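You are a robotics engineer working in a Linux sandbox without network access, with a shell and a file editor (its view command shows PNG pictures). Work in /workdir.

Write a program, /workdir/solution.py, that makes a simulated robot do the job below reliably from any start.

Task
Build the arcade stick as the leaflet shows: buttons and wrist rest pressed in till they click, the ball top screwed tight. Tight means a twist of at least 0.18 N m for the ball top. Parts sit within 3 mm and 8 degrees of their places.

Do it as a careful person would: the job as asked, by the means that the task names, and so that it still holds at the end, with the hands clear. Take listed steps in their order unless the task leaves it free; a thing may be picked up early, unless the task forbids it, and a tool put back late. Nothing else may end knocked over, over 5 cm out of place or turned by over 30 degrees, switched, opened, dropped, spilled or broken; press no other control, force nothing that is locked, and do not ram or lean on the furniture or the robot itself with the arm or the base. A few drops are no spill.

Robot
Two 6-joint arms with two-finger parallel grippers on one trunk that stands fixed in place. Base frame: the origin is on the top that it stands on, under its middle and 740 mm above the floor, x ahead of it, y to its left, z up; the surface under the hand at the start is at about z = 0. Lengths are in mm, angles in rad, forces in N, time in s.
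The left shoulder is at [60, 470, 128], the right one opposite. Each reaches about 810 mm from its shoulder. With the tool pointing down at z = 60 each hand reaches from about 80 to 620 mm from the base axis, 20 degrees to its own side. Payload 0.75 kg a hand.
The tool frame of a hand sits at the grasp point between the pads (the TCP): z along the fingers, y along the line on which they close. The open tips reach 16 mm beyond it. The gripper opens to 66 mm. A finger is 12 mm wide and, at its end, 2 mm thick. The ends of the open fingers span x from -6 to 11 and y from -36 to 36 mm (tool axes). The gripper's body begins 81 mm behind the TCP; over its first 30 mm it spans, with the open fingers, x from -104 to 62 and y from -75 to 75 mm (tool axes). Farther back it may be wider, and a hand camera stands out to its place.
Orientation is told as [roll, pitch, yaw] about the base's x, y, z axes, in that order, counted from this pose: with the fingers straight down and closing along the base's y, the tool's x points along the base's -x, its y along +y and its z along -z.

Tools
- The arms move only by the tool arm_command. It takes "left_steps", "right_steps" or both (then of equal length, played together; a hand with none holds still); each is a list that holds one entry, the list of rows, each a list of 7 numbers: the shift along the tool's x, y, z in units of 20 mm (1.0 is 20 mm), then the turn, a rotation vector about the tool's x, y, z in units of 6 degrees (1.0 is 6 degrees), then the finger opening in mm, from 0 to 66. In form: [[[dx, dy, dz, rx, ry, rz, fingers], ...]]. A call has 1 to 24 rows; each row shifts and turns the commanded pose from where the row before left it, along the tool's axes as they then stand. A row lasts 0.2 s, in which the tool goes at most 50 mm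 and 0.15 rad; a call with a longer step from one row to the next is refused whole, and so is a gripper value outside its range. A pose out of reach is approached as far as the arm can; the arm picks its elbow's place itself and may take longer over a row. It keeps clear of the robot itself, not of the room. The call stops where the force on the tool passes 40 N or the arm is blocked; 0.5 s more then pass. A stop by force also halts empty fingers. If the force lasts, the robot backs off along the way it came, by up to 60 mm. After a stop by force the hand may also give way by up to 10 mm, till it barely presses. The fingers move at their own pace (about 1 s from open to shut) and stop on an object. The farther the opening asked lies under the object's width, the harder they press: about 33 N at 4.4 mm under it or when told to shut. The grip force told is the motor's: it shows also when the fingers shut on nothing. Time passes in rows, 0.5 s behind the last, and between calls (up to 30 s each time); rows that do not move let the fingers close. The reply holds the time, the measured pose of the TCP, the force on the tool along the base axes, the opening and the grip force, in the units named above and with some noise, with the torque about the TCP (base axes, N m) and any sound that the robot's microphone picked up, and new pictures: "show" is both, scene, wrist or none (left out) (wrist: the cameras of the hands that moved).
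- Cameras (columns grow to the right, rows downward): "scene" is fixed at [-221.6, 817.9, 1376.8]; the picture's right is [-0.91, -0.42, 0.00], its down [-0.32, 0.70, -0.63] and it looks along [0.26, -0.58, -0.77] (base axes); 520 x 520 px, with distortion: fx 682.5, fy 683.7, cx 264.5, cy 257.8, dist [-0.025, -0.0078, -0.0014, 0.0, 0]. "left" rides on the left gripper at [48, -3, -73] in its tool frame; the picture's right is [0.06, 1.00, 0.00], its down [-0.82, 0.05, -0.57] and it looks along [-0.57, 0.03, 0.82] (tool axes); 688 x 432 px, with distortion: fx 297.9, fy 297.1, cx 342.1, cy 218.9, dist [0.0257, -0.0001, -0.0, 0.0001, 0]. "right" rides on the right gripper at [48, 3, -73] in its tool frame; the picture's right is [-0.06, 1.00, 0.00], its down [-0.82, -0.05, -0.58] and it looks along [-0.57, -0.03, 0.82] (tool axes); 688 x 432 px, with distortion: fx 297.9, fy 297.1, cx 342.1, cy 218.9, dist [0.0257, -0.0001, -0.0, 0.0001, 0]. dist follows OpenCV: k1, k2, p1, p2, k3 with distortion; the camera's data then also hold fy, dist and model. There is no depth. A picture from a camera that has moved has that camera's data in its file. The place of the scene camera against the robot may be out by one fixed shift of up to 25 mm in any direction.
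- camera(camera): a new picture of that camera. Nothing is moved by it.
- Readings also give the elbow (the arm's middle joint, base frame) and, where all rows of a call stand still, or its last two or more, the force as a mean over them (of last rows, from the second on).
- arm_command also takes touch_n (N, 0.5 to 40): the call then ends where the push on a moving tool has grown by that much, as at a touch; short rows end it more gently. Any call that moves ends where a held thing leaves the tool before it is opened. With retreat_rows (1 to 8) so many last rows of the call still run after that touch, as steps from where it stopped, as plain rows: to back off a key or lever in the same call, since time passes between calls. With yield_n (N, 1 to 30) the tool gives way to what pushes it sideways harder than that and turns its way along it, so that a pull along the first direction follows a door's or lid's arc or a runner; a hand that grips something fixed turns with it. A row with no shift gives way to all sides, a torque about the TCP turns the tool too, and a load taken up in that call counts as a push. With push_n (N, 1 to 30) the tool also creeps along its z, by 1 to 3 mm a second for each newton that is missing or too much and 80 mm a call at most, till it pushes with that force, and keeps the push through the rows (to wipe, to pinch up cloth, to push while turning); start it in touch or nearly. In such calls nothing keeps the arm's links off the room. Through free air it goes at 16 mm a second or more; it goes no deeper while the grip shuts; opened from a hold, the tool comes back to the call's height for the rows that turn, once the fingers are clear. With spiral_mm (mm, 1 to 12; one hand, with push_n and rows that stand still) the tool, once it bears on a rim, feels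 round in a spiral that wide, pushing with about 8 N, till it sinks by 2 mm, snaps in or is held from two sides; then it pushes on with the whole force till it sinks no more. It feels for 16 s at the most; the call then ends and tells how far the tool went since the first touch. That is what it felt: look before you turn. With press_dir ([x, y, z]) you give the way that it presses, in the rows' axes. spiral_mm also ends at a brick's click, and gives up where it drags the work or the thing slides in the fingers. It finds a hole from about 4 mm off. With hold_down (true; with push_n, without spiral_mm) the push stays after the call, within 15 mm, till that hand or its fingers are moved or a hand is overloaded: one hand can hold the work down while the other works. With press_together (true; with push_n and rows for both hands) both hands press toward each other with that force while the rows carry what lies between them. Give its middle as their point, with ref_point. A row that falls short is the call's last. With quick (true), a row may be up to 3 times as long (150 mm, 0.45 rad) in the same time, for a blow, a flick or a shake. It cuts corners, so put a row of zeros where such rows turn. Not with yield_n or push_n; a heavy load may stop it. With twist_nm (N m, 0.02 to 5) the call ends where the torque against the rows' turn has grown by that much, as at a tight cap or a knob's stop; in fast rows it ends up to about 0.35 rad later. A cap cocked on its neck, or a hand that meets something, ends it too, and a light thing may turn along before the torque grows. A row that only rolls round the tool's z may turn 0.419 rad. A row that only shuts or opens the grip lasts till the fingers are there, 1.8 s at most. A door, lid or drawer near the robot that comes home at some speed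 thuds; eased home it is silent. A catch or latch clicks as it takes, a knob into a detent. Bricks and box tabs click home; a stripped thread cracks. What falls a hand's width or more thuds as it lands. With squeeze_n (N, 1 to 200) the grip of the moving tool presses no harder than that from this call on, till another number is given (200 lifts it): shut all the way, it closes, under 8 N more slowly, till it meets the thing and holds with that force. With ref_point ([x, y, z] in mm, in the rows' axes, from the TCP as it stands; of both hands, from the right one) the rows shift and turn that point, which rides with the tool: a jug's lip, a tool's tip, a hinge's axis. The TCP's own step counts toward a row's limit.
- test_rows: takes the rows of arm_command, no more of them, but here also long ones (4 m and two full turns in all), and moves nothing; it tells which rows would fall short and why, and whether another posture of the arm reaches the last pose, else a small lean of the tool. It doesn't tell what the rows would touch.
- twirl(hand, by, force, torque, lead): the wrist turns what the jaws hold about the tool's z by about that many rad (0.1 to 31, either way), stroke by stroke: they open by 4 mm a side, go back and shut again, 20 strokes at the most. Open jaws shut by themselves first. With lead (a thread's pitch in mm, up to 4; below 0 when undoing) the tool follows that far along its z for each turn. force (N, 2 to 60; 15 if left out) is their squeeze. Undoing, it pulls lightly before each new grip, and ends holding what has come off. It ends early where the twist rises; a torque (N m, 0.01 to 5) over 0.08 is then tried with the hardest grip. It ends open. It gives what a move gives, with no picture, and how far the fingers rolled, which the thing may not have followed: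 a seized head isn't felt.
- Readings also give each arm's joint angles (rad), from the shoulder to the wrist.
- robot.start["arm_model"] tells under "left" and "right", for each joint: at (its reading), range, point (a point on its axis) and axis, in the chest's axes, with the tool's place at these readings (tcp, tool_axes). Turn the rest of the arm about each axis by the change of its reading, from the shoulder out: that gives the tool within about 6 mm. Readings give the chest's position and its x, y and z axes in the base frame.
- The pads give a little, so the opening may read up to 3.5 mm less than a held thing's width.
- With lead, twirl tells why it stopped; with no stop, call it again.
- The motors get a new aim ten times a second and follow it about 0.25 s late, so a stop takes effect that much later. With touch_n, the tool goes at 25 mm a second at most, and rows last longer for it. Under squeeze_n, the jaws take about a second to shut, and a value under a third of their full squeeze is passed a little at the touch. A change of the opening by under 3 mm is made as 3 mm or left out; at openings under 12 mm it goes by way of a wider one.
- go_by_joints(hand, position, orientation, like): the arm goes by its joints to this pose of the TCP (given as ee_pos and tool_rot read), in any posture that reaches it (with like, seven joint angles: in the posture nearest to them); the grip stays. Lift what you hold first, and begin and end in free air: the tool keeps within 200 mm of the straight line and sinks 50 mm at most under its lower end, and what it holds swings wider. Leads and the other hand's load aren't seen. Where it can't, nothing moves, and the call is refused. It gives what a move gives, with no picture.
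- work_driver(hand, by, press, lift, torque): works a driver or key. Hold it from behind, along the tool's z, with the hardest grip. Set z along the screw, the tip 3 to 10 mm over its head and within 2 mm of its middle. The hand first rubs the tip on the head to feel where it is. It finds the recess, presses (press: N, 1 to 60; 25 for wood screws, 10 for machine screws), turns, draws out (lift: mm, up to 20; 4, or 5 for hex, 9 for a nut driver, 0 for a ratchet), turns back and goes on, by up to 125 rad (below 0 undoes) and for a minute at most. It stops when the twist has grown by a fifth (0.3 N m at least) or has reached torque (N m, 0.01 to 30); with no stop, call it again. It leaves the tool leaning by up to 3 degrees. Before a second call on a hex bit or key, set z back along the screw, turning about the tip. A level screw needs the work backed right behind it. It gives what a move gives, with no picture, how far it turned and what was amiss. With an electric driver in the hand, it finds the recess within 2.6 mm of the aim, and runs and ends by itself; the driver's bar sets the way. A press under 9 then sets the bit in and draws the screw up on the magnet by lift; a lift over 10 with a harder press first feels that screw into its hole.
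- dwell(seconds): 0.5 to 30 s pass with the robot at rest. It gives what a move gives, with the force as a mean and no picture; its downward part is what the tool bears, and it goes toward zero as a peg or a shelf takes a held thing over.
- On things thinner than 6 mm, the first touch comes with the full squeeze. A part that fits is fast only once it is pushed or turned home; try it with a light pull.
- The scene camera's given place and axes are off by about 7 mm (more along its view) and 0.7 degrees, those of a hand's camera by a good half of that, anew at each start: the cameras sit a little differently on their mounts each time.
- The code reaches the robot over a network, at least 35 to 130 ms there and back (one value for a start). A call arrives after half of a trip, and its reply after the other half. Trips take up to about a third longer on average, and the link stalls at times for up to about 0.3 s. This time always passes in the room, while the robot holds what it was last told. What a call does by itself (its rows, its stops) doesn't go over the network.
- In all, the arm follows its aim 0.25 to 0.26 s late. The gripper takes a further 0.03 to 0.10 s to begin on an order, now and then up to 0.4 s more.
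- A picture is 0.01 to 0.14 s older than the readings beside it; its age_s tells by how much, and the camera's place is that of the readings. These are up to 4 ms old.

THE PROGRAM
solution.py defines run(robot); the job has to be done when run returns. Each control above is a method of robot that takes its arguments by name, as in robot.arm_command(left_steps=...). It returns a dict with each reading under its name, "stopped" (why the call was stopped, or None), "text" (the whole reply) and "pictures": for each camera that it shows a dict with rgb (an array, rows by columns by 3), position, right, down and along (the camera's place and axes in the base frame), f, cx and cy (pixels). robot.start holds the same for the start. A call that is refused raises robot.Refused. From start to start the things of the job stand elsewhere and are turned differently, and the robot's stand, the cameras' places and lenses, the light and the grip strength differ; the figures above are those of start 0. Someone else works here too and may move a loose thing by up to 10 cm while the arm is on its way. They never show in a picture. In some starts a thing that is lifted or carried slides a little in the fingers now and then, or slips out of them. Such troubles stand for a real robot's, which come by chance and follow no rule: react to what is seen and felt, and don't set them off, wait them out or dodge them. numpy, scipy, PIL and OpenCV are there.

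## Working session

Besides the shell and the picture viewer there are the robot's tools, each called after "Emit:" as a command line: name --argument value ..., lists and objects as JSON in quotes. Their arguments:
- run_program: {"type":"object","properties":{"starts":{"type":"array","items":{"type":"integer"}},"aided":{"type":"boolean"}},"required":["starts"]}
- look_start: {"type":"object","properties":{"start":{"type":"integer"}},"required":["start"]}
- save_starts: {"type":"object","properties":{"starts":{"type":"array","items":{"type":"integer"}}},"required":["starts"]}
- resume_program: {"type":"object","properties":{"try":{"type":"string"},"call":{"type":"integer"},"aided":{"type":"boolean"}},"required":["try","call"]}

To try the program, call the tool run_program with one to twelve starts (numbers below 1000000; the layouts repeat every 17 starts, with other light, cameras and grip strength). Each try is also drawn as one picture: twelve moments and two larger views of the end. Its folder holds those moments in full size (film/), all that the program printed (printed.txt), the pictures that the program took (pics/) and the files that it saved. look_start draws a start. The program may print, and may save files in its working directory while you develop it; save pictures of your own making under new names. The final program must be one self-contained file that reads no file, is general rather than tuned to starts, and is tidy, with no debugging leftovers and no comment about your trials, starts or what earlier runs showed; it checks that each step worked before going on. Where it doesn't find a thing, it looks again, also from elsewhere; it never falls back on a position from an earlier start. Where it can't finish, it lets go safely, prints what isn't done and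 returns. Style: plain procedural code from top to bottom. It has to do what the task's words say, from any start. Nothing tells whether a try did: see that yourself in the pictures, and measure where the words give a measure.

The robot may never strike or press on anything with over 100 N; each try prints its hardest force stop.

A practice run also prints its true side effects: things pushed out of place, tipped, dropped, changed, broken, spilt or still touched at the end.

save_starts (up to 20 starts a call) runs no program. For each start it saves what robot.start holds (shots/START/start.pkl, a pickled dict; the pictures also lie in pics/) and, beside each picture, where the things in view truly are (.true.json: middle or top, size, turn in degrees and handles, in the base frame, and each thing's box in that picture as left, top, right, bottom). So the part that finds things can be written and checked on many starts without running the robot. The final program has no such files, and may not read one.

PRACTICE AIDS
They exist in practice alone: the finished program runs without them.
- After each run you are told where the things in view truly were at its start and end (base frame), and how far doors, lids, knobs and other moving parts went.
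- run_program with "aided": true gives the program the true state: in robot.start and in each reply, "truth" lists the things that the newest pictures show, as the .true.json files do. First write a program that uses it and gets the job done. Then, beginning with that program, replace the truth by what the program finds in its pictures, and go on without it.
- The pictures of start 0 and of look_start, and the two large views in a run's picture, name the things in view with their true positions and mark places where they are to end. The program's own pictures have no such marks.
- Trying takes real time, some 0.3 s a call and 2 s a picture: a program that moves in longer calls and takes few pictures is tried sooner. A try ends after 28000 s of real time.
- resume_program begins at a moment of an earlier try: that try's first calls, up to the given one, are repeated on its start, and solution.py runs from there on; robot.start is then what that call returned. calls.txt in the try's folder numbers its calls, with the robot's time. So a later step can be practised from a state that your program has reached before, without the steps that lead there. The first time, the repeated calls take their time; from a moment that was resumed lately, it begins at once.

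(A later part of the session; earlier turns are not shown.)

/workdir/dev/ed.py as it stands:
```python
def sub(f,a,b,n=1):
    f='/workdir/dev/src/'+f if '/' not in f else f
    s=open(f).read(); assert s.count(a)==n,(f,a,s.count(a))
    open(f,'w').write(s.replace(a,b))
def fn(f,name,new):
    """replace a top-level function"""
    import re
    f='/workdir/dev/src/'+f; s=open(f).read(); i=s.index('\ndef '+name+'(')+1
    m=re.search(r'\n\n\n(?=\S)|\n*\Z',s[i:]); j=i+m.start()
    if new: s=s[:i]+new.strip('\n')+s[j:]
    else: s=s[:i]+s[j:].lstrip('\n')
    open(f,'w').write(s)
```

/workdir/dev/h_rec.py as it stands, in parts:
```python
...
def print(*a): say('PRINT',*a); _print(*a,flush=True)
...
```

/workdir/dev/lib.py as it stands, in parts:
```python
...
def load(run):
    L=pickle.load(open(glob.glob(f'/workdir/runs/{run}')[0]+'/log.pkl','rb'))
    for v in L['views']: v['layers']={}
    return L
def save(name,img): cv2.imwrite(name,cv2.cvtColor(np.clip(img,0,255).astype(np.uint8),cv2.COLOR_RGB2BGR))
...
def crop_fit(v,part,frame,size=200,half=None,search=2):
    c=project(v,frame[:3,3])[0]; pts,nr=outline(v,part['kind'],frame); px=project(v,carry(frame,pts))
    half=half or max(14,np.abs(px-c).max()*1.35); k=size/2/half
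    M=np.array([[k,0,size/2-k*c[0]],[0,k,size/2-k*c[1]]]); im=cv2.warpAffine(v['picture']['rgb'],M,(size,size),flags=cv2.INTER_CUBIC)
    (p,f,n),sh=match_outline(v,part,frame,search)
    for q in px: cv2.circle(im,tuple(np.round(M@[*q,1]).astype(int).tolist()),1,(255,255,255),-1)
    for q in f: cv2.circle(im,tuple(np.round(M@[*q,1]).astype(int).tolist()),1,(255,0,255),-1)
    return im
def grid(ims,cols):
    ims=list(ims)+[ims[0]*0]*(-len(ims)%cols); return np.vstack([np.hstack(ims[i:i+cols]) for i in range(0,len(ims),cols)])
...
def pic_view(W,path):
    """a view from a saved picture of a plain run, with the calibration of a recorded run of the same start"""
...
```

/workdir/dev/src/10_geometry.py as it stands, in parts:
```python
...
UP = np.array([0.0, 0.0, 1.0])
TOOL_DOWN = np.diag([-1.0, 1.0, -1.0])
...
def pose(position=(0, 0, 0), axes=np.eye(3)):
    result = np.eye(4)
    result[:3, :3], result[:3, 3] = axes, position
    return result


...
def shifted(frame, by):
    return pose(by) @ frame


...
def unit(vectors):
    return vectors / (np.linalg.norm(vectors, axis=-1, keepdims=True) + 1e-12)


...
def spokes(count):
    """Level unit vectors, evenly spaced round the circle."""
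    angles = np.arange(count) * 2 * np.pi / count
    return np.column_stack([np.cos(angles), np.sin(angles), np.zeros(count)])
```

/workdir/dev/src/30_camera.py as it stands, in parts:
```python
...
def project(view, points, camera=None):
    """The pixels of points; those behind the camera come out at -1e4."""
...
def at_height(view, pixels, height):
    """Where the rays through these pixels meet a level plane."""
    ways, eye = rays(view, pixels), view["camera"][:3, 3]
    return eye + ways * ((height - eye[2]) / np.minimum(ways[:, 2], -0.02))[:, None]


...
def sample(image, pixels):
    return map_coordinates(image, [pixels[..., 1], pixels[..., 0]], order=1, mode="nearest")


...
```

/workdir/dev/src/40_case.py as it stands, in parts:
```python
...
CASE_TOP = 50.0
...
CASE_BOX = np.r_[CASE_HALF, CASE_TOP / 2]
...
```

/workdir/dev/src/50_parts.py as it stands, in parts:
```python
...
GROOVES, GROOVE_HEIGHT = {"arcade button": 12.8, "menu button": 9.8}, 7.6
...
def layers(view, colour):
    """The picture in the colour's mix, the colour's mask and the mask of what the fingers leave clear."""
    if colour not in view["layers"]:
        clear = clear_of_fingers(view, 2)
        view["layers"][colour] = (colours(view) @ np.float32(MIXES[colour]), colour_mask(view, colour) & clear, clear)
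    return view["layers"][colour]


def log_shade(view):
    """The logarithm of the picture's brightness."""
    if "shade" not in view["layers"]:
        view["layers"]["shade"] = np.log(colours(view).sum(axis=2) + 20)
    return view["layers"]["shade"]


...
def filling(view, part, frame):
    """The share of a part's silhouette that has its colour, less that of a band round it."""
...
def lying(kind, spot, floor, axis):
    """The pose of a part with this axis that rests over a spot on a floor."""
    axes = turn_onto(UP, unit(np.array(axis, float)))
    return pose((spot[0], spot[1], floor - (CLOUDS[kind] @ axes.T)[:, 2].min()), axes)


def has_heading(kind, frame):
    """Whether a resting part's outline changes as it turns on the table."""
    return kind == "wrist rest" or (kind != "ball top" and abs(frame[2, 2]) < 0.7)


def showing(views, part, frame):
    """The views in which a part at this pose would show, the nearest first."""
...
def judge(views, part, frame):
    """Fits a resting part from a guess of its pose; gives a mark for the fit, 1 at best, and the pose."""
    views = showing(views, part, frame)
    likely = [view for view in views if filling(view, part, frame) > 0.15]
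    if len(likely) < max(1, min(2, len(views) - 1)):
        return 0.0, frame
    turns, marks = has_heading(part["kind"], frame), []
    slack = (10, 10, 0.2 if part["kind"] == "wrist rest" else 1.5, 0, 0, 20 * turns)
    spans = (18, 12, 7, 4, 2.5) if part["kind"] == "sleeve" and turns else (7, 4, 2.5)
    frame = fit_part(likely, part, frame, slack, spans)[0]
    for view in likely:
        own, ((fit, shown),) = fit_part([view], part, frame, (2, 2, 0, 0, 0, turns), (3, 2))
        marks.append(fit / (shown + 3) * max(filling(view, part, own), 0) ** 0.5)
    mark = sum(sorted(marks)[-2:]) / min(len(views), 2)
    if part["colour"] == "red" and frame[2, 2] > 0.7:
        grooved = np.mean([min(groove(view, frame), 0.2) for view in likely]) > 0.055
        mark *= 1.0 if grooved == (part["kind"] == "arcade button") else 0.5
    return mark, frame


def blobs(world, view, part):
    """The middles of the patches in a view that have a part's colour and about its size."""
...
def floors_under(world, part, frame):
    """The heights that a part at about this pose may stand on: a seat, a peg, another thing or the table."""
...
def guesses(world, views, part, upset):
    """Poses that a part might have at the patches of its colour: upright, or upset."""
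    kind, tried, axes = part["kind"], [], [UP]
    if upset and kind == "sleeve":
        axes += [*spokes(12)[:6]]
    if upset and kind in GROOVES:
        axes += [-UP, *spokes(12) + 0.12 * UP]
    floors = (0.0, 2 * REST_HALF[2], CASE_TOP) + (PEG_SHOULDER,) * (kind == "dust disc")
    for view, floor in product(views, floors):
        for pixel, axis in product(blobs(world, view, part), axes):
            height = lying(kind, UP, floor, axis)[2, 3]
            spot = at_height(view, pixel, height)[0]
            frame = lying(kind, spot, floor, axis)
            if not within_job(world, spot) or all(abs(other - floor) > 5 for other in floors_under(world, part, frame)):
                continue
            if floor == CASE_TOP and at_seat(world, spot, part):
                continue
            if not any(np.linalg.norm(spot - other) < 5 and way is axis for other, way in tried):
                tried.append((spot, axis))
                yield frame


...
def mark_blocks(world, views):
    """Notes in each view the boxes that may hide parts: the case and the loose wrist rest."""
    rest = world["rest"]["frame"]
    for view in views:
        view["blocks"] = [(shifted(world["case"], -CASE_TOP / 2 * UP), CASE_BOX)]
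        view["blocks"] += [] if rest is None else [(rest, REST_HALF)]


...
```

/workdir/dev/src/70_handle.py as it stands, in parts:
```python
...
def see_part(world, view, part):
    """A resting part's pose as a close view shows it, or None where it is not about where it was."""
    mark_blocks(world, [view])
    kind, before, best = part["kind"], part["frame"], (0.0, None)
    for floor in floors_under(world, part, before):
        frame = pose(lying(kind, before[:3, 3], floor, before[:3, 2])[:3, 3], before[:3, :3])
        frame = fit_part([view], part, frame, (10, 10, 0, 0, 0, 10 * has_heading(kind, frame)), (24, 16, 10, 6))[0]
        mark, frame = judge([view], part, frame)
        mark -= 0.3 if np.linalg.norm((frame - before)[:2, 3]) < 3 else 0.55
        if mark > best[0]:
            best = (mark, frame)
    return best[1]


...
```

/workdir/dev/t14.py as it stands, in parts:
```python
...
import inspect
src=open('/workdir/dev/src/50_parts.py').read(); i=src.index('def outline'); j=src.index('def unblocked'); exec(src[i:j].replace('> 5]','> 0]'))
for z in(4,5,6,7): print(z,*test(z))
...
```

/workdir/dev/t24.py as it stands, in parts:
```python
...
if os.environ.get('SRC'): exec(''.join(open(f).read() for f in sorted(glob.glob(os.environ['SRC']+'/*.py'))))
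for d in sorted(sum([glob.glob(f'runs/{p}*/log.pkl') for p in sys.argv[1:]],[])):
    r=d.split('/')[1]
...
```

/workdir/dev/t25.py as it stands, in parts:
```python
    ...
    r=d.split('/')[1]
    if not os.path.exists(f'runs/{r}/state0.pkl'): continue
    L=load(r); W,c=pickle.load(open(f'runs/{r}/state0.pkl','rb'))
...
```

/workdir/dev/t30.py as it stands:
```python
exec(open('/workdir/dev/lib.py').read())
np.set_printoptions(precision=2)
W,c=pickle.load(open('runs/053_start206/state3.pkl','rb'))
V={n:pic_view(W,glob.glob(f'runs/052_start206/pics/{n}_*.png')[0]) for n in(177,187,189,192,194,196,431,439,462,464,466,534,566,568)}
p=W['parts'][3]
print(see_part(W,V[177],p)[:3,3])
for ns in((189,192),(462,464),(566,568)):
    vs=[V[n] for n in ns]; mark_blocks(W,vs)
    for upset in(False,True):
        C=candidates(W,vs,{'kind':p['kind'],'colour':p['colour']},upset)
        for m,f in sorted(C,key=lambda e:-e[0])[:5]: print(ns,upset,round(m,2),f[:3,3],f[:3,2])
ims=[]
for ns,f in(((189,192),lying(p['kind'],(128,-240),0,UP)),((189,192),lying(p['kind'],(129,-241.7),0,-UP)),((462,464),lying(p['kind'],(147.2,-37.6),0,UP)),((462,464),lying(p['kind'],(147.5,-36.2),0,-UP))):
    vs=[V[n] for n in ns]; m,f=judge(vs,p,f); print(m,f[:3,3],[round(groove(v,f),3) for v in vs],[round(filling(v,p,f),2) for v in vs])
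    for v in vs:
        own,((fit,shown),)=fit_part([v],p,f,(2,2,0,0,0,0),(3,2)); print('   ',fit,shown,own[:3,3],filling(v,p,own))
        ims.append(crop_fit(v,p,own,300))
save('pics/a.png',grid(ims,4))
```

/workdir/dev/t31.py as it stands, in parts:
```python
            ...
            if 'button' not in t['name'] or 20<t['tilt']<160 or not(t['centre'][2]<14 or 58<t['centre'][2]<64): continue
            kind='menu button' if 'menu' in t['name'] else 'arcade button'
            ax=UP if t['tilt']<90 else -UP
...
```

```bash
cd /workdir && cat dev/t33.py; echo; cat dev/h_rec.py; cat dev/h_drop.py; cat dev/sum.sh
```

```text
exec(open('/workdir/dev/lib.py').read())
np.set_printoptions(precision=3)
out=[]
for run in sys.argv[2:]:
    L=load(run)
    for v in L['views']:
        if not v.get('truth'): continue
        for t in v['truth']:
            if 'ball' not in t['name'] or t['centre'][2]>19: continue
            f=lying('ball top',t['centre'],0,UP); p={'kind':'ball top','colour':'red'}; v['blocks']=()
            d=np.linalg.norm(v['camera'][:3,3]-f[:3,3])
            if d>420 or not showing([v],p,f) or filling(v,p,f)<0.15: continue
            row=[d]
            for kind in('ball top','arcade button'):
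                p={'kind':kind,'colour':'red'}; g=lying(kind,f[:3,3],0,UP)
                g=fit_part([v],p,g,(10,10,1.5,0,0,0),(14,10,7,4,2.5))[0]
                eye = carry(inverse(g), v["camera"][:3, 3])
                ways = spokes(36)[spokes(36) @ unit(eye * (1, 1, 0)) > -0.2]
                points = ways[:, None] * np.arange(7.0, 15.1, 0.5)[:, None] + GROOVE_HEIGHT * UP
                s = sample(log_shade(v), project(v, carry(g, points)).reshape(len(ways), -1, 2))
                dips=np.minimum(np.maximum.accumulate(s,axis=1),np.maximum.accumulate(s[:,::-1],axis=1)[:,::-1])-s
                row+=list(np.percentile(dips[:,5:].max(axis=1),(35,50,55)))
            out.append(row)
        v['layers']={}
np.save(sys.argv[1],out)



# ---- dev recorder
import pickle,time,traceback,os
np.set_printoptions(precision=1,suppress=True,linewidth=200)
REC=[]; G={'calls':0}
def look(arm):
    reply = arm["robot"].camera(camera=arm["name"])
    v=make_view(arm, reply["pictures"][arm["name"]])
    v['truth']=reply.get('truth'); v['n']=len(REC); v['call']=G['calls']
    v['offsets']=arm['offsets'].copy(); v['by']=traceback.extract_stack()[-2].name
    if 'W' in G:
        v['case']=G['W']['case']; v['parts']=[{k:(x.copy() if hasattr(x,'copy') else x) for k,x in p.items()} for p in G['W']['parts']]
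    REC.append(v); return v
def strip_arm(a): return {k:v for k,v in a.items() if k not in('robot','reply')}
def dump(robot,**more):
    A={}
    for v in REC: A.setdefault(v['arm']['name'],strip_arm(v['arm']))
    pickle.dump(dict(start=robot.start,views=[dict(v,arm=A[v['arm']['name']],layers={}) for v in REC],arms=A,**more),open('log.pkl','wb'))
_print=print
def say(*a):
    with open('trace.txt','a') as f: _print(*a,file=f)
def print(*a): say('PRINT',*a); _print(*a,flush=True)
def miss(arm,goal):
    t=tool_pose(arm); return np.r_[t[:3,3]-goal[:3,3],np.degrees(turn_vector(t[:3,:3]@goal[:3,:3].T))]
def told(arm,n=260):
    r=arm['reply']; return f"F{arm['force']} w{arm['width']} "+' '.join(l for l in r['text'].split('\n') if not any(k in l for k in('_ee_pos','_tool_rot','_wrist_force','_ft_torque','_width','_gripper_force','joint angles','_elbow','chest','time_s','truth','mean force','joints allow')))[:n]
def tr(arm,name):
    return [(t['centre'],t['tilt'],t['yaw']) for t in look(arm)['truth'] or [] if name in t['name']]
class Counted:
    def __init__(s,r): s.r=r; s.start=r.start; s.Refused=r.Refused
    def __getattr__(s,k):
        def call(**kw):
            G['calls']+=1
            if G['calls']-G.get('since',0)>G.get('limit',330): raise KeyError('too many calls')
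            r=getattr(s.r,k)(**kw); G['t']=r.get('time_s',G.get('t',0))
            for l in [l for l in r.get('text','').splitlines() if l.startswith('heard') or 'approached as far' in l]+([r['stopped']] if r.get('stopped') else []): say('   !',G['calls'],k,l[:150])
            return r
        return call
def brief(x):
    if isinstance(x,np.ndarray) and x.shape==(4,4): return f"{x[:3,3]}z{np.round(x[:3,2],2).tolist()}"
    if isinstance(x,dict): return x.get('name','')
    if isinstance(x,tuple): return ' '.join(brief(y) for y in x)
    if isinstance(x,np.ndarray) and x.shape==(3,3): return str(np.degrees(Rotation.from_matrix(x@TOOL_DOWN).as_euler('xyz')).round())
    if isinstance(x,float): return f'{x:.2f}'
    return str(x)
def trace(name,show=None):
    f=globals()[name]
    def g(*a,**k):
        r=f(*a,**k); s=brief(r) if show is None else show(r,*a)
        if s is not None: say(f" {G['calls']}/v{len(REC)-1} {name}",s)
        return r
    globals()[name]=g
for n in('plan_grasp','look_closely','measure_hold','install','is_seated','find_case_again','plan_setting','find_hole','follow_case','make_fast','screw_home'): trace(n)
trace('search',lambda r,W,p:brief(p['frame']))
trace('pick',lambda r,W,a,p,*_:f"{r} w{a['width']} {brief(p['hold'])}")
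trace('inspect_ball',lambda r,W,p:f"{r} {brief(p['hold'])}")
trace('slide_in',lambda r,a:f"{tool_pose(a)[:3,3]} {told(a,500)}")
trace('see_case',lambda r,W,v,*_:'None' if r is None else f"{(r-W['case'])[:3,3]} {np.degrees(turn_vector(r[:3,:3]@W['case'][:3,:3].T))}")
trace('lower',lambda r,a,t,*_:f"{r} {miss(a,t)} F{a['force']}")
trace('feel_for_seat',lambda r,a:f"{tool_pose(a)[:3,3]} {told(a,500)}")
trace('drag_clear',lambda r,W,a,p,*_:f"{r} {brief(p['frame'])}" if r else None)
trace('press',lambda r,W,*_:f"{r}")
trace('travel',lambda r,W,a,g,*_:None if r else f"FAILED {a['name']} {brief(g)}")
trace('twist',lambda r,a,h,ang:f"{r} {ang:.2f} q6 {a['joints'][5]:.2f} T {a['twist']:.2f} w{a['width']} {tool_pose(a)[:3,3]} F{a['force']}")
trace('stroke',lambda r,a,p,*_:f"{r} proud {p['proud']:.2f}")
MOVES=[]
_send=send
def send(arm,rows,**o):
    q=arm['joints'].copy(); aim=arm['aim'].copy(); ad=arm['adrift']; ok=_send(arm,rows,**o)
    MOVES.append(dict(arm=arm['name'],q0=q,aim=aim,q1=arm['joints'].copy(),o=o,n=len(rows),ok=ok,adrift=ad,call=G['calls'],F=arm['force'],goal=G.pop('goal',None),by=[f.name for f in traceback.extract_stack()[-4:-1]],lead=arm['lead'].copy()))
    return ok
_aim_for=aim_for
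def aim_for(arm,goal,*a): G['goal']=goal; return _aim_for(arm,goal,*a)
def save_state(W,name):
    pickle.dump((dict(W,right=strip_arm(W['right']),left=strip_arm(W['left'])),G['calls']),open(name+'.pkl','wb'))
_build_in=build_in
def build_in(W,p):
    G['W']=W; G['since']=G['calls']; i=[q is p for q in W['parts']].index(True); save_state(W,f'state{i}')
    say(f"== {i} {p['name']} call {G['calls']} t{G.get('t',0):.0f} {brief(p['frame'])}"); _build_in(W,p)
def load_state(robot,path):
    W,G['calls']=pickle.load(open(path,'rb')); G['since']=G['calls']
    for n in('right','left'): W[n]['robot']=robot; W[n]['reply']=robot.start
    for p in W['parts']: p.setdefault('proud',0.0)
    W['board'][2,3]=7.5
    G['W']=W; return W
_run=run
def run(robot):
    robot=Counted(robot); t0=time.time()
    try: (globals().get('experiment') or _run)(robot)
    finally:
        say('end',G['calls'],G.get('t'),round(time.time()-t0)); W=G.get('W',{}); dump(robot,moves=MOVES,case=W.get('case'),clutter=W.get('clutter'),board=W.get('board'))

# ---- dev: drop parts on purpose
RNG=np.random.default_rng(int(time.time()*1000)%100000+os.getpid())
_travel2=travel
def drop(arm,mode):
    say('DROP',mode,tool_pose(arm)[:3,3]); g=arm['grip']; set_grip(arm,arm['width']+7); set_grip(arm,0)
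def travel(W,arm,goal,part=None):
    mode=None
    if part is not None and part['hold'] is not None and not part.get('dropped'):
        part['dropped']=True; mode=RNG.choice(['start','mid','mid','end',None])
        if part['kind']=='ball top' and mode in('mid','end'): mode='start'
    if mode=='start': drop(arm,mode)
    if mode=='mid':
        s=RNG.uniform(0.3,0.8); p=s*goal[:3,3]+(1-s)*tool_pose(arm)[:3,3]; p[2]=max(goal[2,3],100)
        _travel2(W,arm,pose(p,goal[:3,:3]),part); drop(arm,mode)
    ok=_travel2(W,arm,goal,part)
    if mode=='end': drop(arm,mode)
    if mode:
        v=look(arm); say('TRUTH',[(t['centre'],t['tilt']) for t in v['truth'] if part['kind'] in t['name'] and abs(t['centre'][2]-46)>0.5 and (t['tilt']>3 or t['centre'][2]>20 or np.hypot(*(t['centre'][:2]-tool_pose(arm)[:2,3]))<150)])
    return ok
_build_in2=build_in
def build_in(W,p):
    try: _build_in2(W,p)
    except (Unfinished,KeyError) as e:
        say('GAVE UP',p['name'],e); G['since']=G['calls']
        for a in (W['right'],W['left']): let_go(a)
        p['hold']=None
#!/bin/bash
# odd lines of runs
for r in "$@"; do echo "#### $r"; f=$r/trace.txt; [ -f $f ] || f=$r/printed.txt; grep -v "heard: snap\|twist\|stroke\|torque grew" $f | grep -n "False\|None\|FAILED\|!\|search\|PRINT\|^end\|Error\|agree\|feel_for\|find_case" | grep -v "find_hole\|follow_case" | cut -c1-170 | head -${N:-25}; done
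```

```bash
cd /workdir && cp -r dev/src dev/src_052 && python3 - <<'E'
exec(open('dev/ed.py').read())
fn('50_parts.py','groove','''
def groove(view, kind, spot, percentile):
    """How much darker the line is where the cap of a button that stands upright at a spot would meet its rim."""
    ways = spokes(36)[spokes(36) @ unit((view["camera"][:3, 3] - spot) * (1, 1, 0)) > -0.2]
    points = spot + ways[:, None] * (GROOVES[kind] + np.arange(-5.8, 2.3, 0.5))[:, None] + GROOVE_HEIGHT * UP
    shade = sample(log_shade(view), project(view, points).reshape(len(ways), -1, 2))
    within, without = np.maximum.accumulate(shade, axis=1), np.maximum.accumulate(shade[:, ::-1], axis=1)[:, ::-1]
    dips = np.minimum(within, without) - shade
    return min(np.percentile(dips[:, 5:].max(axis=1), percentile), 0.2)


def groove_agrees(views, part, frame):
    """Whether a groove shows just where it should: on an upright button, not on one on its head or on the ball."""
    kind, spot, upright = part["kind"], frame[:3, 3], frame[2, 2] > 0.7
    if part["colour"] == "red" and upright:
        grooved = np.mean([groove(view, "arcade button", spot, 35) for view in views]) > 0.055
        return grooved == (kind in GROOVES)
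    near = [view for view in views if np.linalg.norm(view["camera"][:3, 3] - spot) < 270]
    if kind in GROOVES and near and not has_heading(kind, frame):
        return upright == (np.mean([groove(view, kind, spot, 55) for view in near]) > 0.09)
    return True
''')
sub('50_parts.py','''    mark = sum(sorted(marks)[-2:]) / min(len(views), 2)
    if part["colour"] == "red" and frame[2, 2] > 0.7:
        grooved = np.mean([min(groove(view, frame), 0.2) for view in likely]) > 0.055
        mark *= 1.0 if grooved == (part["kind"] == "arcade button") else 0.5
    return mark, frame
''','''    return sum(sorted(marks)[-2:]) / min(len(views), 2) * (1.0 if groove_agrees(likely, part, frame) else 0.5), frame
''')
sub('70_handle.py','''    kind, before, best = part["kind"], part["frame"], (0.0, None)
    for floor in floors_under(world, part, before):
        frame = pose(lying(kind, before[:3, 3], floor, before[:3, 2])[:3, 3], before[:3, :3])
''','''    kind, before, best = part["kind"], part["frame"], (0.0, None)
    flips = [np.eye(3), TOOL_DOWN] if kind in GROOVES and not has_heading(kind, before) else [np.eye(3)]
    for floor, axes in product(floors_under(world, part, before), before[:3, :3] @ flips):
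        frame = pose(lying(kind, before[:3, 3], floor, axes[:, 2])[:3, 3], axes)
''')
E
sed -i 's/round(groove(v,f),3)/round(groove(v,p["kind"],f[:3,3],55),3)/' dev/t30.py; python3 dev/t30.py; grep -n "TOOL_DOWN =" dev/src/*
```

```text
[ 146.43 -303.86   12.9 ]
(189, 192) False 0.11 [ 127.9  -237.75   12.23] [0. 0. 1.]
(189, 192) True 0.44 [ 127.9  -242.79   15.15] [-0.99  0.11  0.12]
(189, 192) True 0.42 [ 130.12 -242.13   15.66] [ 0.64 -0.76  0.12]
(189, 192) True 0.38 [ 130.29 -241.1    15.64] [0.53 0.84 0.12]
(189, 192) True 0.38 [ 128.34 -242.52   15.77] [-0.74 -0.67  0.12]
(189, 192) True 0.38 [ 129.81 -240.69   15.46] [0.04 0.99 0.12]
(462, 464) False 0.32 [147.23 -37.64  11.91] [0. 0. 1.]
(462, 464) True 0.77 [147.57 -36.19  11.63] [ 0.  0. -1.]
(462, 464) True 0.45 [144.09 -35.59  15.99] [-0.32 -0.94  0.12]
(462, 464) True 0.43 [145.6  -38.66  15.94] [ 0.56 -0.82  0.12]
(462, 464) True 0.43 [144.49 -37.24  15.95] [ 0.13 -0.98  0.12]
(462, 464) True 0.41 [145.02 -36.04  15.84] [-0.93 -0.36  0.12]
(566, 568) False 0.3 [143.48 -35.23  11.77] [0. 0. 1.]
(566, 568) True 0.7 [143.64 -33.91  11.7 ] [ 0.  0. -1.]
(566, 568) True 0.45 [140.01 -33.24  16.02] [-0.3  -0.95  0.12]
(566, 568) True 0.42 [140.38 -34.75  16.02] [ 0.08 -0.99  0.12]
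(566, 568) True 0.42 [141.52 -36.31  16.05] [ 0.55 -0.82  0.12]
(566, 568) True 0.4 [140.16 -32.95  16.08] [-0.1   0.99  0.12]
0.846568123910796 [ 129.28 -243.58   13.24] [0.2, np.float32(0.173)] [np.float64(0.83), np.float64(0.84)]
    48 48 [ 129.1  -243.54   13.24] 0.8125
    47 48 [ 129.43 -243.72   13.24] 0.8402777777777778
0.2776564901510249 [ 129.25 -241.9    12.27] [0.2, np.float32(0.141)] [np.float64(0.81), np.float64(0.84)]
    27 48 [ 129.11 -241.7    12.27] 0.8125
    34 46 [ 129.47 -242.04   12.27] 0.8333333333333334
0.32352941176470584 [147.23 -37.65  11.92] [np.float32(0.004), np.float32(0.0)] [np.float64(1.0), np.float64(1.0)]
    35 48 [147.33 -37.63  11.92] 1.0
    31 48 [147.23 -37.83  11.92] 1.0
0.7745098039215685 [147.57 -36.19  11.63] [np.float32(0.0), np.float32(0.0)] [np.float64(1.0), np.float64(1.0)]
    40 48 [147.49 -36.15  11.63] 1.0
    39 48 [147.84 -36.5   11.63] 1.0
dev/src/10_geometry.py:23:TOOL_DOWN = np.diag([-1.0, 1.0, -1.0])
```

```bash
cd /workdir && python3 - <<'E'
exec(open('dev/ed.py').read())
sub('50_parts.py','''    spans = (18, 12, 7, 4, 2.5) if part["kind"] == "sleeve" and turns else (7, 4, 2.5)
''','''    spans = (18, 12, 7, 4, 2.5) if part["kind"] == "sleeve" and turns else (12, 7, 4, 2.5)
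''')
E
python3 dev/t30.py | head -8; (time python3 dev/t24.py 046 047) 2>&1
```

```text
[ 146.43 -303.86   12.9 ]
(189, 192) False 0.11 [ 127.64 -237.84   12.26] [0. 0. 1.]
(189, 192) True 0.43 [ 130.26 -242.49   15.7 ] [ 0.49 -0.86  0.12]
(189, 192) True 0.41 [ 130.38 -242.36   15.74] [ 0.56 -0.82  0.12]
(189, 192) True 0.4 [ 127.84 -243.08   15.27] [-0.97  0.21  0.12]
(189, 192) True 0.38 [ 127.37 -242.18   15.46] [-0.94  0.33  0.12]
(189, 192) True 0.37 [ 130.33 -240.89   15.66] [0.45 0.89 0.12]
(462, 464) False 0.32 [147.23 -37.65  11.91] [0. 0. 1.]
046_start169 blue arcade button [-5.9  2.   1.4]; ball top [ 1.1 -0.9  0.3]
046_start170 dust disc [ 2.4 -4.4 -9.2]; ball top [-0.6  1.3  0.6]
046_start174 ball top [-0.4 -0.   0.5]
046_start183 ball top [ 0.7 -1.  -0.4]
047_start172 ball top [-0.4 -0.9 -1.1]
047_start175 ball top [ 3.9  0.5 -0.5]
047_start178 blue arcade button [5.7 3.5 2. ]; yellow arcade button [ 2.  -7.   0.8]; sleeve MISSING; ball top [-5.8 -2.4 -1. ]
047_start179 ball top [-0.  -2.2 -0.6]

real	1m10.510s
user	1m17.789s
sys	0m1.257s
```

```bash
cd /workdir && SRC=dev/src_052 python3 dev/t24.py 046 047; nproc; free -m
```

```text
046_start169 blue arcade button [-5.9  2.   1.4]; ball top [ 1.1 -0.9  0.3]
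046_start170 dust disc [ 2.4 -4.4 -9.2]; ball top [-0.6  1.3  0.6]
046_start174 ball top [-0.4 -0.   0.5]
046_start183 ball top [ 0.7 -1.  -0.4]
047_start172 ball top [-0.4 -0.9 -1.1]
047_start175 ball top [ 3.9  0.5 -0.5]
047_start178 blue arcade button [5.6 3.7 1.7]; yellow arcade button [ 2.  -7.   0.8]; sleeve MISSING; ball top [-5.8 -2.4 -1. ]
047_start179 ball top [-0.  -2.2 -0.6]
2
               total        used        free      shared  buff/cache   available
Mem:            3984         382        2534          13        1307        3602
Swap:              0           0           0
```

```bash
cd /workdir && cat > dev/t34.py <<'E'
exec(open('/workdir/dev/lib.py').read())
np.set_printoptions(precision=2)
W,c=pickle.load(open('runs/053_start206/state3.pkl','rb'))
V={n:pic_view(W,glob.glob(f'runs/052_start206/pics/{n}_*.png')[0]) for n in(189,192)}
p=W['parts'][3]; vs=list(V.values()); mark_blocks(W,vs)
ims=[]
for f in guesses(W,vs,p,False):
    m,g=judge(vs,p,f); print(f[:3,3],m,g[:3,3],[filling(v,p,f) for v in vs])
    for v in vs:
        ims.append(crop_fit(v,p,f,250,half=45))
    for v in vs:
        ims.append(crop_fit(v,p,g,250,half=45))
for v in vs:
    w=dict(v,picture=dict(v['picture'],rgb=np.repeat(layers(v,'yellow')[1][...,None]*np.uint8(200),3,2)))
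    ims.append(crop_fit(w,p,g,250,half=45))
for v in vs:
    w=dict(v,picture=dict(v['picture'],rgb=np.repeat(np.clip(layers(v,'yellow')[0][...,None]*1.5+20,0,255).astype(np.uint8),3,2)))
    ims.append(crop_fit(w,p,g,250,half=45))
save('pics/a.png',grid(ims,4))
E
python3 dev/t34.py
```

```text
[ 128.3  -238.31   12.2 ] 0.11359461609485215 [ 127.64 -237.84   12.26] [np.float64(0.7569444444444444), np.float64(0.6418918918918919)]
```

View /workdir/pics/a.png

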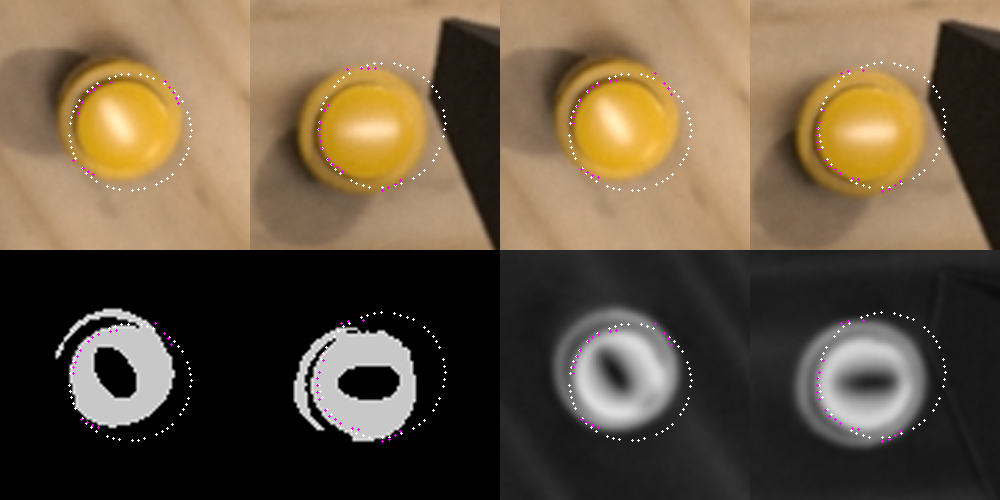

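```bash
cd /workdir && cat > dev/t35.py <<'E'
# recall of judge from blob guesses on single recorded views
exec(open('/workdir/dev/lib.py').read())
np.set_printoptions(precision=2)
rng=np.random.default_rng(0); rows=[]
for d in sorted(sum([glob.glob(f'runs/{p}*/log.pkl') for p in sys.argv[2:]],[])):
    r=d.split('/')[1]
    if not os.path.exists(f'runs/{r}/state0.pkl'): continue
    L=load(r); W,c=pickle.load(open(f'runs/{r}/state0.pkl','rb')); cases=[]
    for v in L['views']:
        if not v.get('truth') or v['call']<=c and v['n']<0: continue
        ct=[t for t in v['truth'] if 'case' in t['name']]
        for t in v['truth']:
            if 'button' in t['name'] and t['centre'][2]<14 and t['tilt']<5: cases.append((v,t))
    for i in rng.permutation(len(cases))[:70]:
        v,t=cases[i]; kind='menu button' if 'menu' in t['name'] else 'arcade button'
        f=lying(kind,t['centre'],0,UP); d=np.linalg.norm(v['camera'][:3,3]-f[:3,3])
        if d>400: continue
        v['blocks']=[(shifted(v.get('case',W['case']), -CASE_TOP / 2 * UP), CASE_BOX)]
        cols=['white','green'] if kind=='menu button' else ['red','blue','yellow']
        col=max(cols,key=lambda c:filling(v,{'kind':kind,'colour':c},f)); p={'kind':kind,'colour':col}
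        if not showing([v],p,f) or filling(v,p,f)<0.2: continue
        m0,ref=judge([v],p,f)
        if m0<0.62: continue
        B=blobs(W,v,p)
        if not len(B): continue
        px=B[np.linalg.norm(B-project(v,ref[:3,3]),axis=1).argmin()]
        row=[d,['white','green','red','blue','yellow'].index(col)]
        for h in(0,4,7):
            g=lying(kind,at_height(v,px,12.2+h)[0],0,UP); m,fit=judge([v],p,g)
            row+=[np.linalg.norm((g-ref)[:2,3]),m>0.62 and np.linalg.norm((fit-ref)[:3,3])<3]
        rows.append(row); v['layers']={}
np.save(sys.argv[1],rows)
E
(python3 dev/t35.py /tmp/r1 046 045 051 &  python3 dev/t35.py /tmp/r2 047 042 041 053; wait) ; python3 - <<'E'
import numpy as np
np.set_printoptions(precision=2,suppress=True)
R=np.vstack([np.load('/tmp/r1.npy'),np.load('/tmp/r2.npy')])
for lo,hi in((0,270),(270,400)):
  for c,n in enumerate(['white','green','red','blue','yellow']):
    r=R[(R[:,1]==c)&(R[:,0]>lo)&(R[:,0]<=hi)]; print(lo,n,len(r),np.median(r[:,2::2],axis=0),r[:,3::2].mean(axis=0))
E
```

```text
0 white 6 [4.09 1.51 1.18] [0.83 1.   1.  ]
0 green 16 [1.95 0.45 1.71] [1. 1. 1.]
0 red 21 [2.29 1.   1.58] [1. 1. 1.]
0 blue 31 [4.02 1.06 1.75] [0.87 1.   0.97]
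0 yellow 36 [1.48 1.96 3.97] [1.   0.97 0.94]
270 white 21 [2.58 0.89 0.43] [0.95 0.95 1.  ]
270 green 19 [2.5  1.29 0.97] [1. 1. 1.]
270 red 72 [3.79 3.69 3.66] [0.99 0.97 0.97]
270 blue 78 [6.38 3.88 2.28] [0.94 0.97 0.97]
270 yellow 77 [3.97 4.09 3.75] [1. 1. 1.]
```

```bash
cd /workdir && python3 - <<'E'
exec(open('dev/ed.py').read())
sub('50_parts.py','''            height = lying(kind, UP, floor, axis)[2, 3]
            spot = at_height(view, pixel, height)[0]
''','''            # Of an upright button, it is mostly the cap that shows its colour.
            height = lying(kind, UP, floor, axis)[2, 3] + 4 * (kind in GROOVES and axis is UP)
            spot = at_height(view, pixel, height)[0]
''')
E
python3 dev/t30.py | head -8; python3 dev/t24.py 046 047 & python3 dev/t24.py 045 051 042; wait
```

```text
[ 146.43 -303.86   12.9 ]
(189, 192) False 0.85 [ 129.28 -243.58   13.24] [0. 0. 1.]
(189, 192) True 0.85 [ 129.28 -243.58   13.24] [0. 0. 1.]
(189, 192) True 0.43 [ 130.26 -242.49   15.7 ] [ 0.49 -0.86  0.12]
(189, 192) True 0.41 [ 130.38 -242.36   15.74] [ 0.56 -0.82  0.12]
(189, 192) True 0.4 [ 127.84 -243.08   15.27] [-0.97  0.21  0.12]
(189, 192) True 0.38 [ 127.37 -242.18   15.46] [-0.94  0.33  0.12]
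(462, 464) False 0.32 [147.23 -37.65  11.92] [0. 0. 1.]
046_start169 ball top [ 1.1 -0.9  0.3]
042_start153 ball top [-0.6  1.5 -0.1]
046_start170 dust disc [ 2.4 -4.4 -9.2]; ball top [-0.6  1.3  0.6]
042_start162 ball top [-0.6 -2.2 -0.5]
046_start174 ball top [-0.4 -0.   0.5]
042_start163 ball top [2.8 2.7 0. ]
046_start183 ball top [ 0.7 -1.  -0.4]
042_start166 ball top [ 0.8 -0.7 -0.3]
047_start172 ball top [-0.4 -0.9 -1.1]
045_start154 ball top [-0.8 -0.   1.1]
047_start175 ball top [ 3.9  0.5 -0.5]
045_start157 ball top [-0.6  0.4  0.3]
045_start159 white menu button [5.3 3.8 0.4]; dust disc [ -3.4  -4.3 -10. ]; ball top [-4.7 -3.2  0.3]
047_start178 blue arcade button [5.7 3.5 2.1]; yellow arcade button [ 1.9 -7.1  0.8]; sleeve MISSING; ball top [-5.8 -2.4 -1. ]
045_start167 yellow arcade button [ 5.4 -3.7  0.1]; ball top [-4.4  0.1  1.5]
051_start184 yellow arcade button [ 4.9 -4.  -0.2]; ball top [-4.4 -0.   1.7]
047_start179 ball top [-0.  -2.2 -0.6]
051_start187 ball top [-0.8  1.6  0.5]
051_start192 ball top [ 4.7  0.8 -0.3]
```

```bash
cd /workdir && cat > dev/t36.py <<'E'
# see_part regression on recorded close views
exec(open('/workdir/dev/lib.py').read())
np.set_printoptions(precision=2)
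G=[]
for d in sorted(sum([glob.glob(f'runs/{p}*/log.pkl') for p in sys.argv[1:]],[])):
    r=d.split('/')[1]
    if not os.path.exists(f'runs/{r}/state0.pkl'): continue
    L=load(r); W,c=pickle.load(open(f'runs/{r}/state0.pkl','rb')); n=0
    for v in L['views']:
        if v.get('by')!='look_closely' or 'parts' not in v: continue
        W['parts']=v['parts']; W['rest']=W['parts'][8]; W['case']=v['case']
        for p in W['parts']: p.setdefault('proud',0.)
        p=next(p for p in W['parts'] if not p['built'])
        if p['kind'] not in GROOVES or p['frame'] is None: continue
        f=see_part(W,v,p); n+=1
        t=[t for t in v['truth'] or [] if 'button' in t['name'] and np.linalg.norm(t['centre'][:2]-p['frame'][:2,3])<12]
        if f is not None and abs(f[2,2])>0.7: G.append((f[2,2],groove(v,p['kind'],f[:3,3],55),groove(v,'arcade button',f[:3,3],35)*(1 if p['colour']=='red' else np.nan)))
        if f is None or f[2,2]<0.9 or (t and t[0]['tilt']>5): print(r,v['n'],p['name'],'before',p['frame'][:3,3],p['frame'][:3,2],'now',None if f is None else (f[:3,3],f[:3,2]),[(x['centre'],x['tilt']) for x in t],flush=True)
        v['layers']={}
G=np.array(G); print(len(G),'upright',np.sort(G[G[:,0]>0,1])[:8],'red',np.sort(G[G[:,0]>0,2])[:8],'inverted',np.sort(G[G[:,0]<0,1]))
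E
python3 dev/t36.py 046 045 051 048 040 > /tmp/o1 2>&1 & python3 dev/t36.py 047 042 041 053 049 050 > /tmp/o2 2>&1; wait; cat /tmp/o1 /tmp/o2
```

```text
040_start138 24 green menu button before [380.41  61.73  12.74] [0. 0. 1.] now None []
040_start138 25 green menu button before [380.41  61.73  12.74] [0. 0. 1.] now None []
040_start139 20 green menu button before [145.21 137.06  11.57] [0. 0. 1.] now None [([146.0, 138.0, 12.0], 0)]
045_start154 20 green menu button before [474.12 139.96  11.92] [0. 0. 1.] now None []
045_start154 21 green menu button before [474.12 139.96  11.92] [0. 0. 1.] now None []
045_start154 40 red arcade button before [372.85 111.88  11.89] [0. 0. 1.] now None [([369.0, 115.0, 12.0], 0)]
045_start157 26 yellow arcade button before [340.22 -94.15  11.91] [0. 0. 1.] now None []
045_start157 27 yellow arcade button before [340.22 -94.15  11.91] [0. 0. 1.] now None []
045_start157 43 red arcade button before [ 161.68 -249.66   12.31] [0. 0. 1.] now (array([ 163.11, -248.66,   12.71]), array([-0.,  0., -1.])) []
045_start157 44 red arcade button before [ 161.68 -249.66   12.31] [0. 0. 1.] now (array([ 164.64, -247.54,   11.6 ]), array([-0.,  0., -1.])) []
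045_start157 47 red arcade button before [ 161.57 -249.37   13.26] [0. 0. 1.] now (array([ 160.96, -248.18,   12.65]), array([-0.,  0., -1.])) []
045_start157 50 red arcade button before [ 138.32 -239.51   12.26] [0. 0. 1.] now (array([ 139.32, -237.1 ,   12.48]), array([-0., -0., -1.])) []
045_start157 51 red arcade button before [ 138.32 -239.51   12.26] [0. 0. 1.] now (array([ 139.87, -235.79,   11.6 ]), array([-0., -0., -1.])) []
045_start157 54 red arcade button before [ 138.59 -238.83   13.16] [0. 0. 1.] now (array([ 140.09, -238.08,   12.67]), array([-0.,  0., -1.])) []
045_start157 55 red arcade button before [ 138.59 -238.83   13.16] [0. 0. 1.] now (array([ 141.55, -237.1 ,   11.64]), array([-0.,  0., -1.])) []
045_start157 58 red arcade button before [ 138.62 -238.84   13.08] [0. 0. 1.] now (array([ 138.39, -237.14,   12.62]), array([-0.,  0., -1.])) []
045_start157 61 red arcade button before [ 138.   -239.66   12.37] [ 0. -0.  1.] now (array([ 138.92, -237.11,   12.48]), array([-0.,  0., -1.])) []
045_start157 64 red arcade button before [ 138.15 -241.37   12.45] [-0. -0.  1.] now (array([ 139.04, -238.69,   12.42]), array([ 0.,  0., -1.])) []
045_start157 67 red arcade button before [ 138.11 -240.49   12.58] [ 0. -0.  1.] now (array([ 139.24, -237.92,   12.51]), array([-0.,  0., -1.])) []
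045_start157 68 red arcade button before [ 138.11 -240.49   12.58] [ 0. -0.  1.] now (array([ 139.68, -236.68,   11.63]), array([-0.,  0., -1.])) []
045_start157 71 red arcade button before [ 138.56 -239.8    13.24] [0. 0. 1.] now (array([ 140.18, -238.82,   12.55]), array([-0.,  0., -1.])) []
045_start157 72 red arcade button before [ 138.56 -239.8    13.24] [0. 0. 1.] now (array([ 141.51, -237.63,   11.62]), array([-0.,  0., -1.])) []
045_start157 75 red arcade button before [ 138.82 -239.7    13.22] [0. 0. 1.] now (array([ 138.55, -238.1 ,   12.51]), array([-0.,  0., -1.])) []
045_start157 78 red arcade button before [ 136.75 -240.6    12.54] [-0. -0.  1.] now (array([ 137.64, -238.14,   12.5 ]), array([ 0.,  0., -1.])) []
045_start157 81 red arcade button before [ 137.93 -241.58   12.66] [ 0. -0.  1.] now None []
045_start157 84 red arcade button before [ 138.33 -240.04   12.79] [0. 0. 1.] now (array([ 139.38, -237.58,   12.5 ]), array([-0., -0., -1.])) []
045_start157 85 red arcade button before [ 138.33 -240.04   12.79] [0. 0. 1.] now (array([ 139.85, -236.27,   11.76]), array([-0., -0., -1.])) []
045_start157 88 red arcade button before [ 138.8  -238.87   13.15] [0. 0. 1.] now (array([ 140.57, -238.29,   12.55]), array([-0.,  0., -1.])) []
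045_start157 89 red arcade button before [ 138.8  -238.87   13.15] [0. 0. 1.] now (array([ 142.43, -236.99,   11.66]), array([-0.,  0., -1.])) []
046_start170 20 green menu button before [319.32  62.43  11.31] [0. 0. 1.] now None []
046_start170 21 green menu button before [319.32  62.43  11.31] [0. 0. 1.] now None []
048_start171 72 yellow arcade button before [ 312.31 -119.8    61.63] [ 0.  0. -1.] now (array([ 312.51, -120.16,   61.8 ]), array([ 0.,  0., -1.])) [([307.0, -117.0, 62.0], 180)]
048_start171 74 yellow arcade button before [ 425.91 -432.7    16.85] [-0.86  0.5  -0.06] now None [([425.0, -433.0, 16.0], 82)]
048_start171 75 yellow arcade button before [ 425.91 -432.7    16.85] [-0.86  0.5  -0.06] now None [([425.0, -433.0, 16.0], 82)]
048_start171 78 yellow arcade button before [ 428.82 -436.27   15.25] [-0.85  0.51  0.12] now (array([ 429.47, -436.44,   16.2 ]), array([-0.85,  0.51,  0.12])) [([425.0, -433.0, 16.0], 82)]
048_start173 31 blue arcade button before [ 429.65 -161.57   16.09] [ 0.78 -0.62  0.12] now None [([431.0, -160.0, 16.0], 82)]
048_start173 32 blue arcade button before [ 429.65 -161.57   16.09] [ 0.78 -0.62  0.12] now (array([ 430.43, -159.84,   16.29]), array([ 0.91, -0.4 ,  0.12])) [([431.0, -160.0, 16.0], 82)]
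048_start173 34 blue arcade button before [ 498.57 -431.54   16.18] [ 0.84 -0.53  0.11] now None [([497.0, -430.0, 16.0], 82)]
048_start173 35 blue arcade button before [ 498.57 -431.54   16.18] [ 0.84 -0.53  0.11] now (array([ 499.01, -428.77,   15.39]), array([ 0.91, -0.4 ,  0.11])) [([497.0, -430.0, 16.0], 82)]
048_start173 36 blue arcade button before [ 499.29 -429.33   15.73] [ 0.92 -0.37  0.11] now (array([ 499.65, -427.72,   14.57]), array([ 0.86, -0.5 ,  0.11])) [([497.0, -430.0, 16.0], 82)]
048_start173 38 blue arcade button before [ 498.21 -432.1    16.73] [ 0.87 -0.5  -0.  ] now (array([ 496.64, -431.21,   15.81]), array([ 0.88, -0.47, -0.  ])) [([493.0, -433.0, 16.0], 82)]
048_start173 39 blue arcade button before [ 498.21 -432.1    16.73] [ 0.87 -0.5  -0.  ] now None [([493.0, -433.0, 16.0], 82)]
048_start173 103 red arcade button before [400.5   17.22  11.38] [ 0.  0. -1.] now (array([402.21,  16.72,  10.83]), array([ 0.,  0., -1.])) [([403.0, 16.0, 12.0], 180)]
048_start173 105 red arcade button before [139.45 -24.21  18.02] [-0.5  -0.86 -0.08] now (array([140.29, -21.42,  17.23]), array([-0.51, -0.86, -0.08])) [([143.0, -19.0, 16.0], 82)]
048_start173 110 blue arcade button before [ 493.92 -430.32   15.08] [ 0.82 -0.56  0.12] now None [([493.0, -433.0, 16.0], 82)]
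048_start173 123 blue arcade button before [ 493.87 -429.87   15.37] [ 0.88 -0.45  0.12] now (array([ 496.32, -430.96,   14.59]), array([ 0.87, -0.48,  0.12])) [([493.0, -433.0, 16.0], 82)]
048_start180 17 white menu button before [275.54  62.43  13.16] [0. 0. 1.] now None []
048_start180 18 white menu button before [275.54  62.43  13.16] [0. 0. 1.] now None []
048_start180 59 red arcade button before [ 289.39 -165.6    61.83] [ 0.  0. -1.] now (array([ 289.61, -165.59,   61.95]), array([ 0.,  0., -1.])) [([290.0, -168.0, 62.0], 180)]
048_start180 61 red arcade button before [161.17  23.77  16.63] [-0.86 -0.5  -0.07] now None [([167.0, 25.0, 16.0], 82)]
048_start180 62 red arcade button before [161.17  23.77  16.63] [-0.86 -0.5  -0.07] now (array([164.1 ,  25.83,  16.56]), array([-0.87, -0.5 , -0.07])) [([167.0, 25.0, 16.0], 82)]
048_start180 64 red arcade button before [161.53  22.96  16.33] [ 0.86 -0.5  -0.  ] now (array([161.96,  22.96,  16.47]), array([ 0.87, -0.48, -0.  ])) [([164.0, 22.0, 16.0], 82)]
051_start184 17 white menu button before [  81.89 -153.49   11.77] [0. 0. 1.] now None []
051_start184 18 white menu button before [  81.89 -153.49   11.77] [0. 0. 1.] now None []
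051_start187 34 green menu button before [ 400.11 -431.96   11.59] [0. 0. 1.] now None []
051_start187 35 green menu button before [ 400.11 -431.96   11.59] [0. 0. 1.] now None []
211 upright [0.19 0.2  0.2  0.2  0.2  0.2  0.2  0.2 ] red [0.14 0.17 0.18 0.19 0.19 0.2  0.2  0.2 ] inverted [0.01 0.01 0.01 0.01 0.01 0.01 0.01 0.02 0.02 0.02 0.02 0.02 0.02 0.02 0.02 0.02 0.03 0.03 0.03 0.03 0.04 0.04 0.07]
041_start148 28 yellow arcade button before [389.96 143.13  12.01] [0. 0. 1.] now None []
041_start148 29 yellow arcade button before [389.96 143.13  12.01] [0. 0. 1.] now None []
042_start153 32 red arcade button before [230.02 -58.88  12.88] [0. 0. 1.] now None []
042_start153 33 red arcade button before [230.02 -58.88  12.88] [0. 0. 1.] now None []
042_start166 34 red arcade button before [ 171.95 -134.12   12.14] [0. 0. 1.] now None []
042_start166 35 red arcade button before [ 171.95 -134.12   12.14] [0. 0. 1.] now None []
125 upright [0.15 0.17 0.17 0.19 0.2  0.2  0.2  0.2 ] red [0.15 0.16 0.16 0.17 0.18 0.19 0.2  0.2 ] inverted []
```

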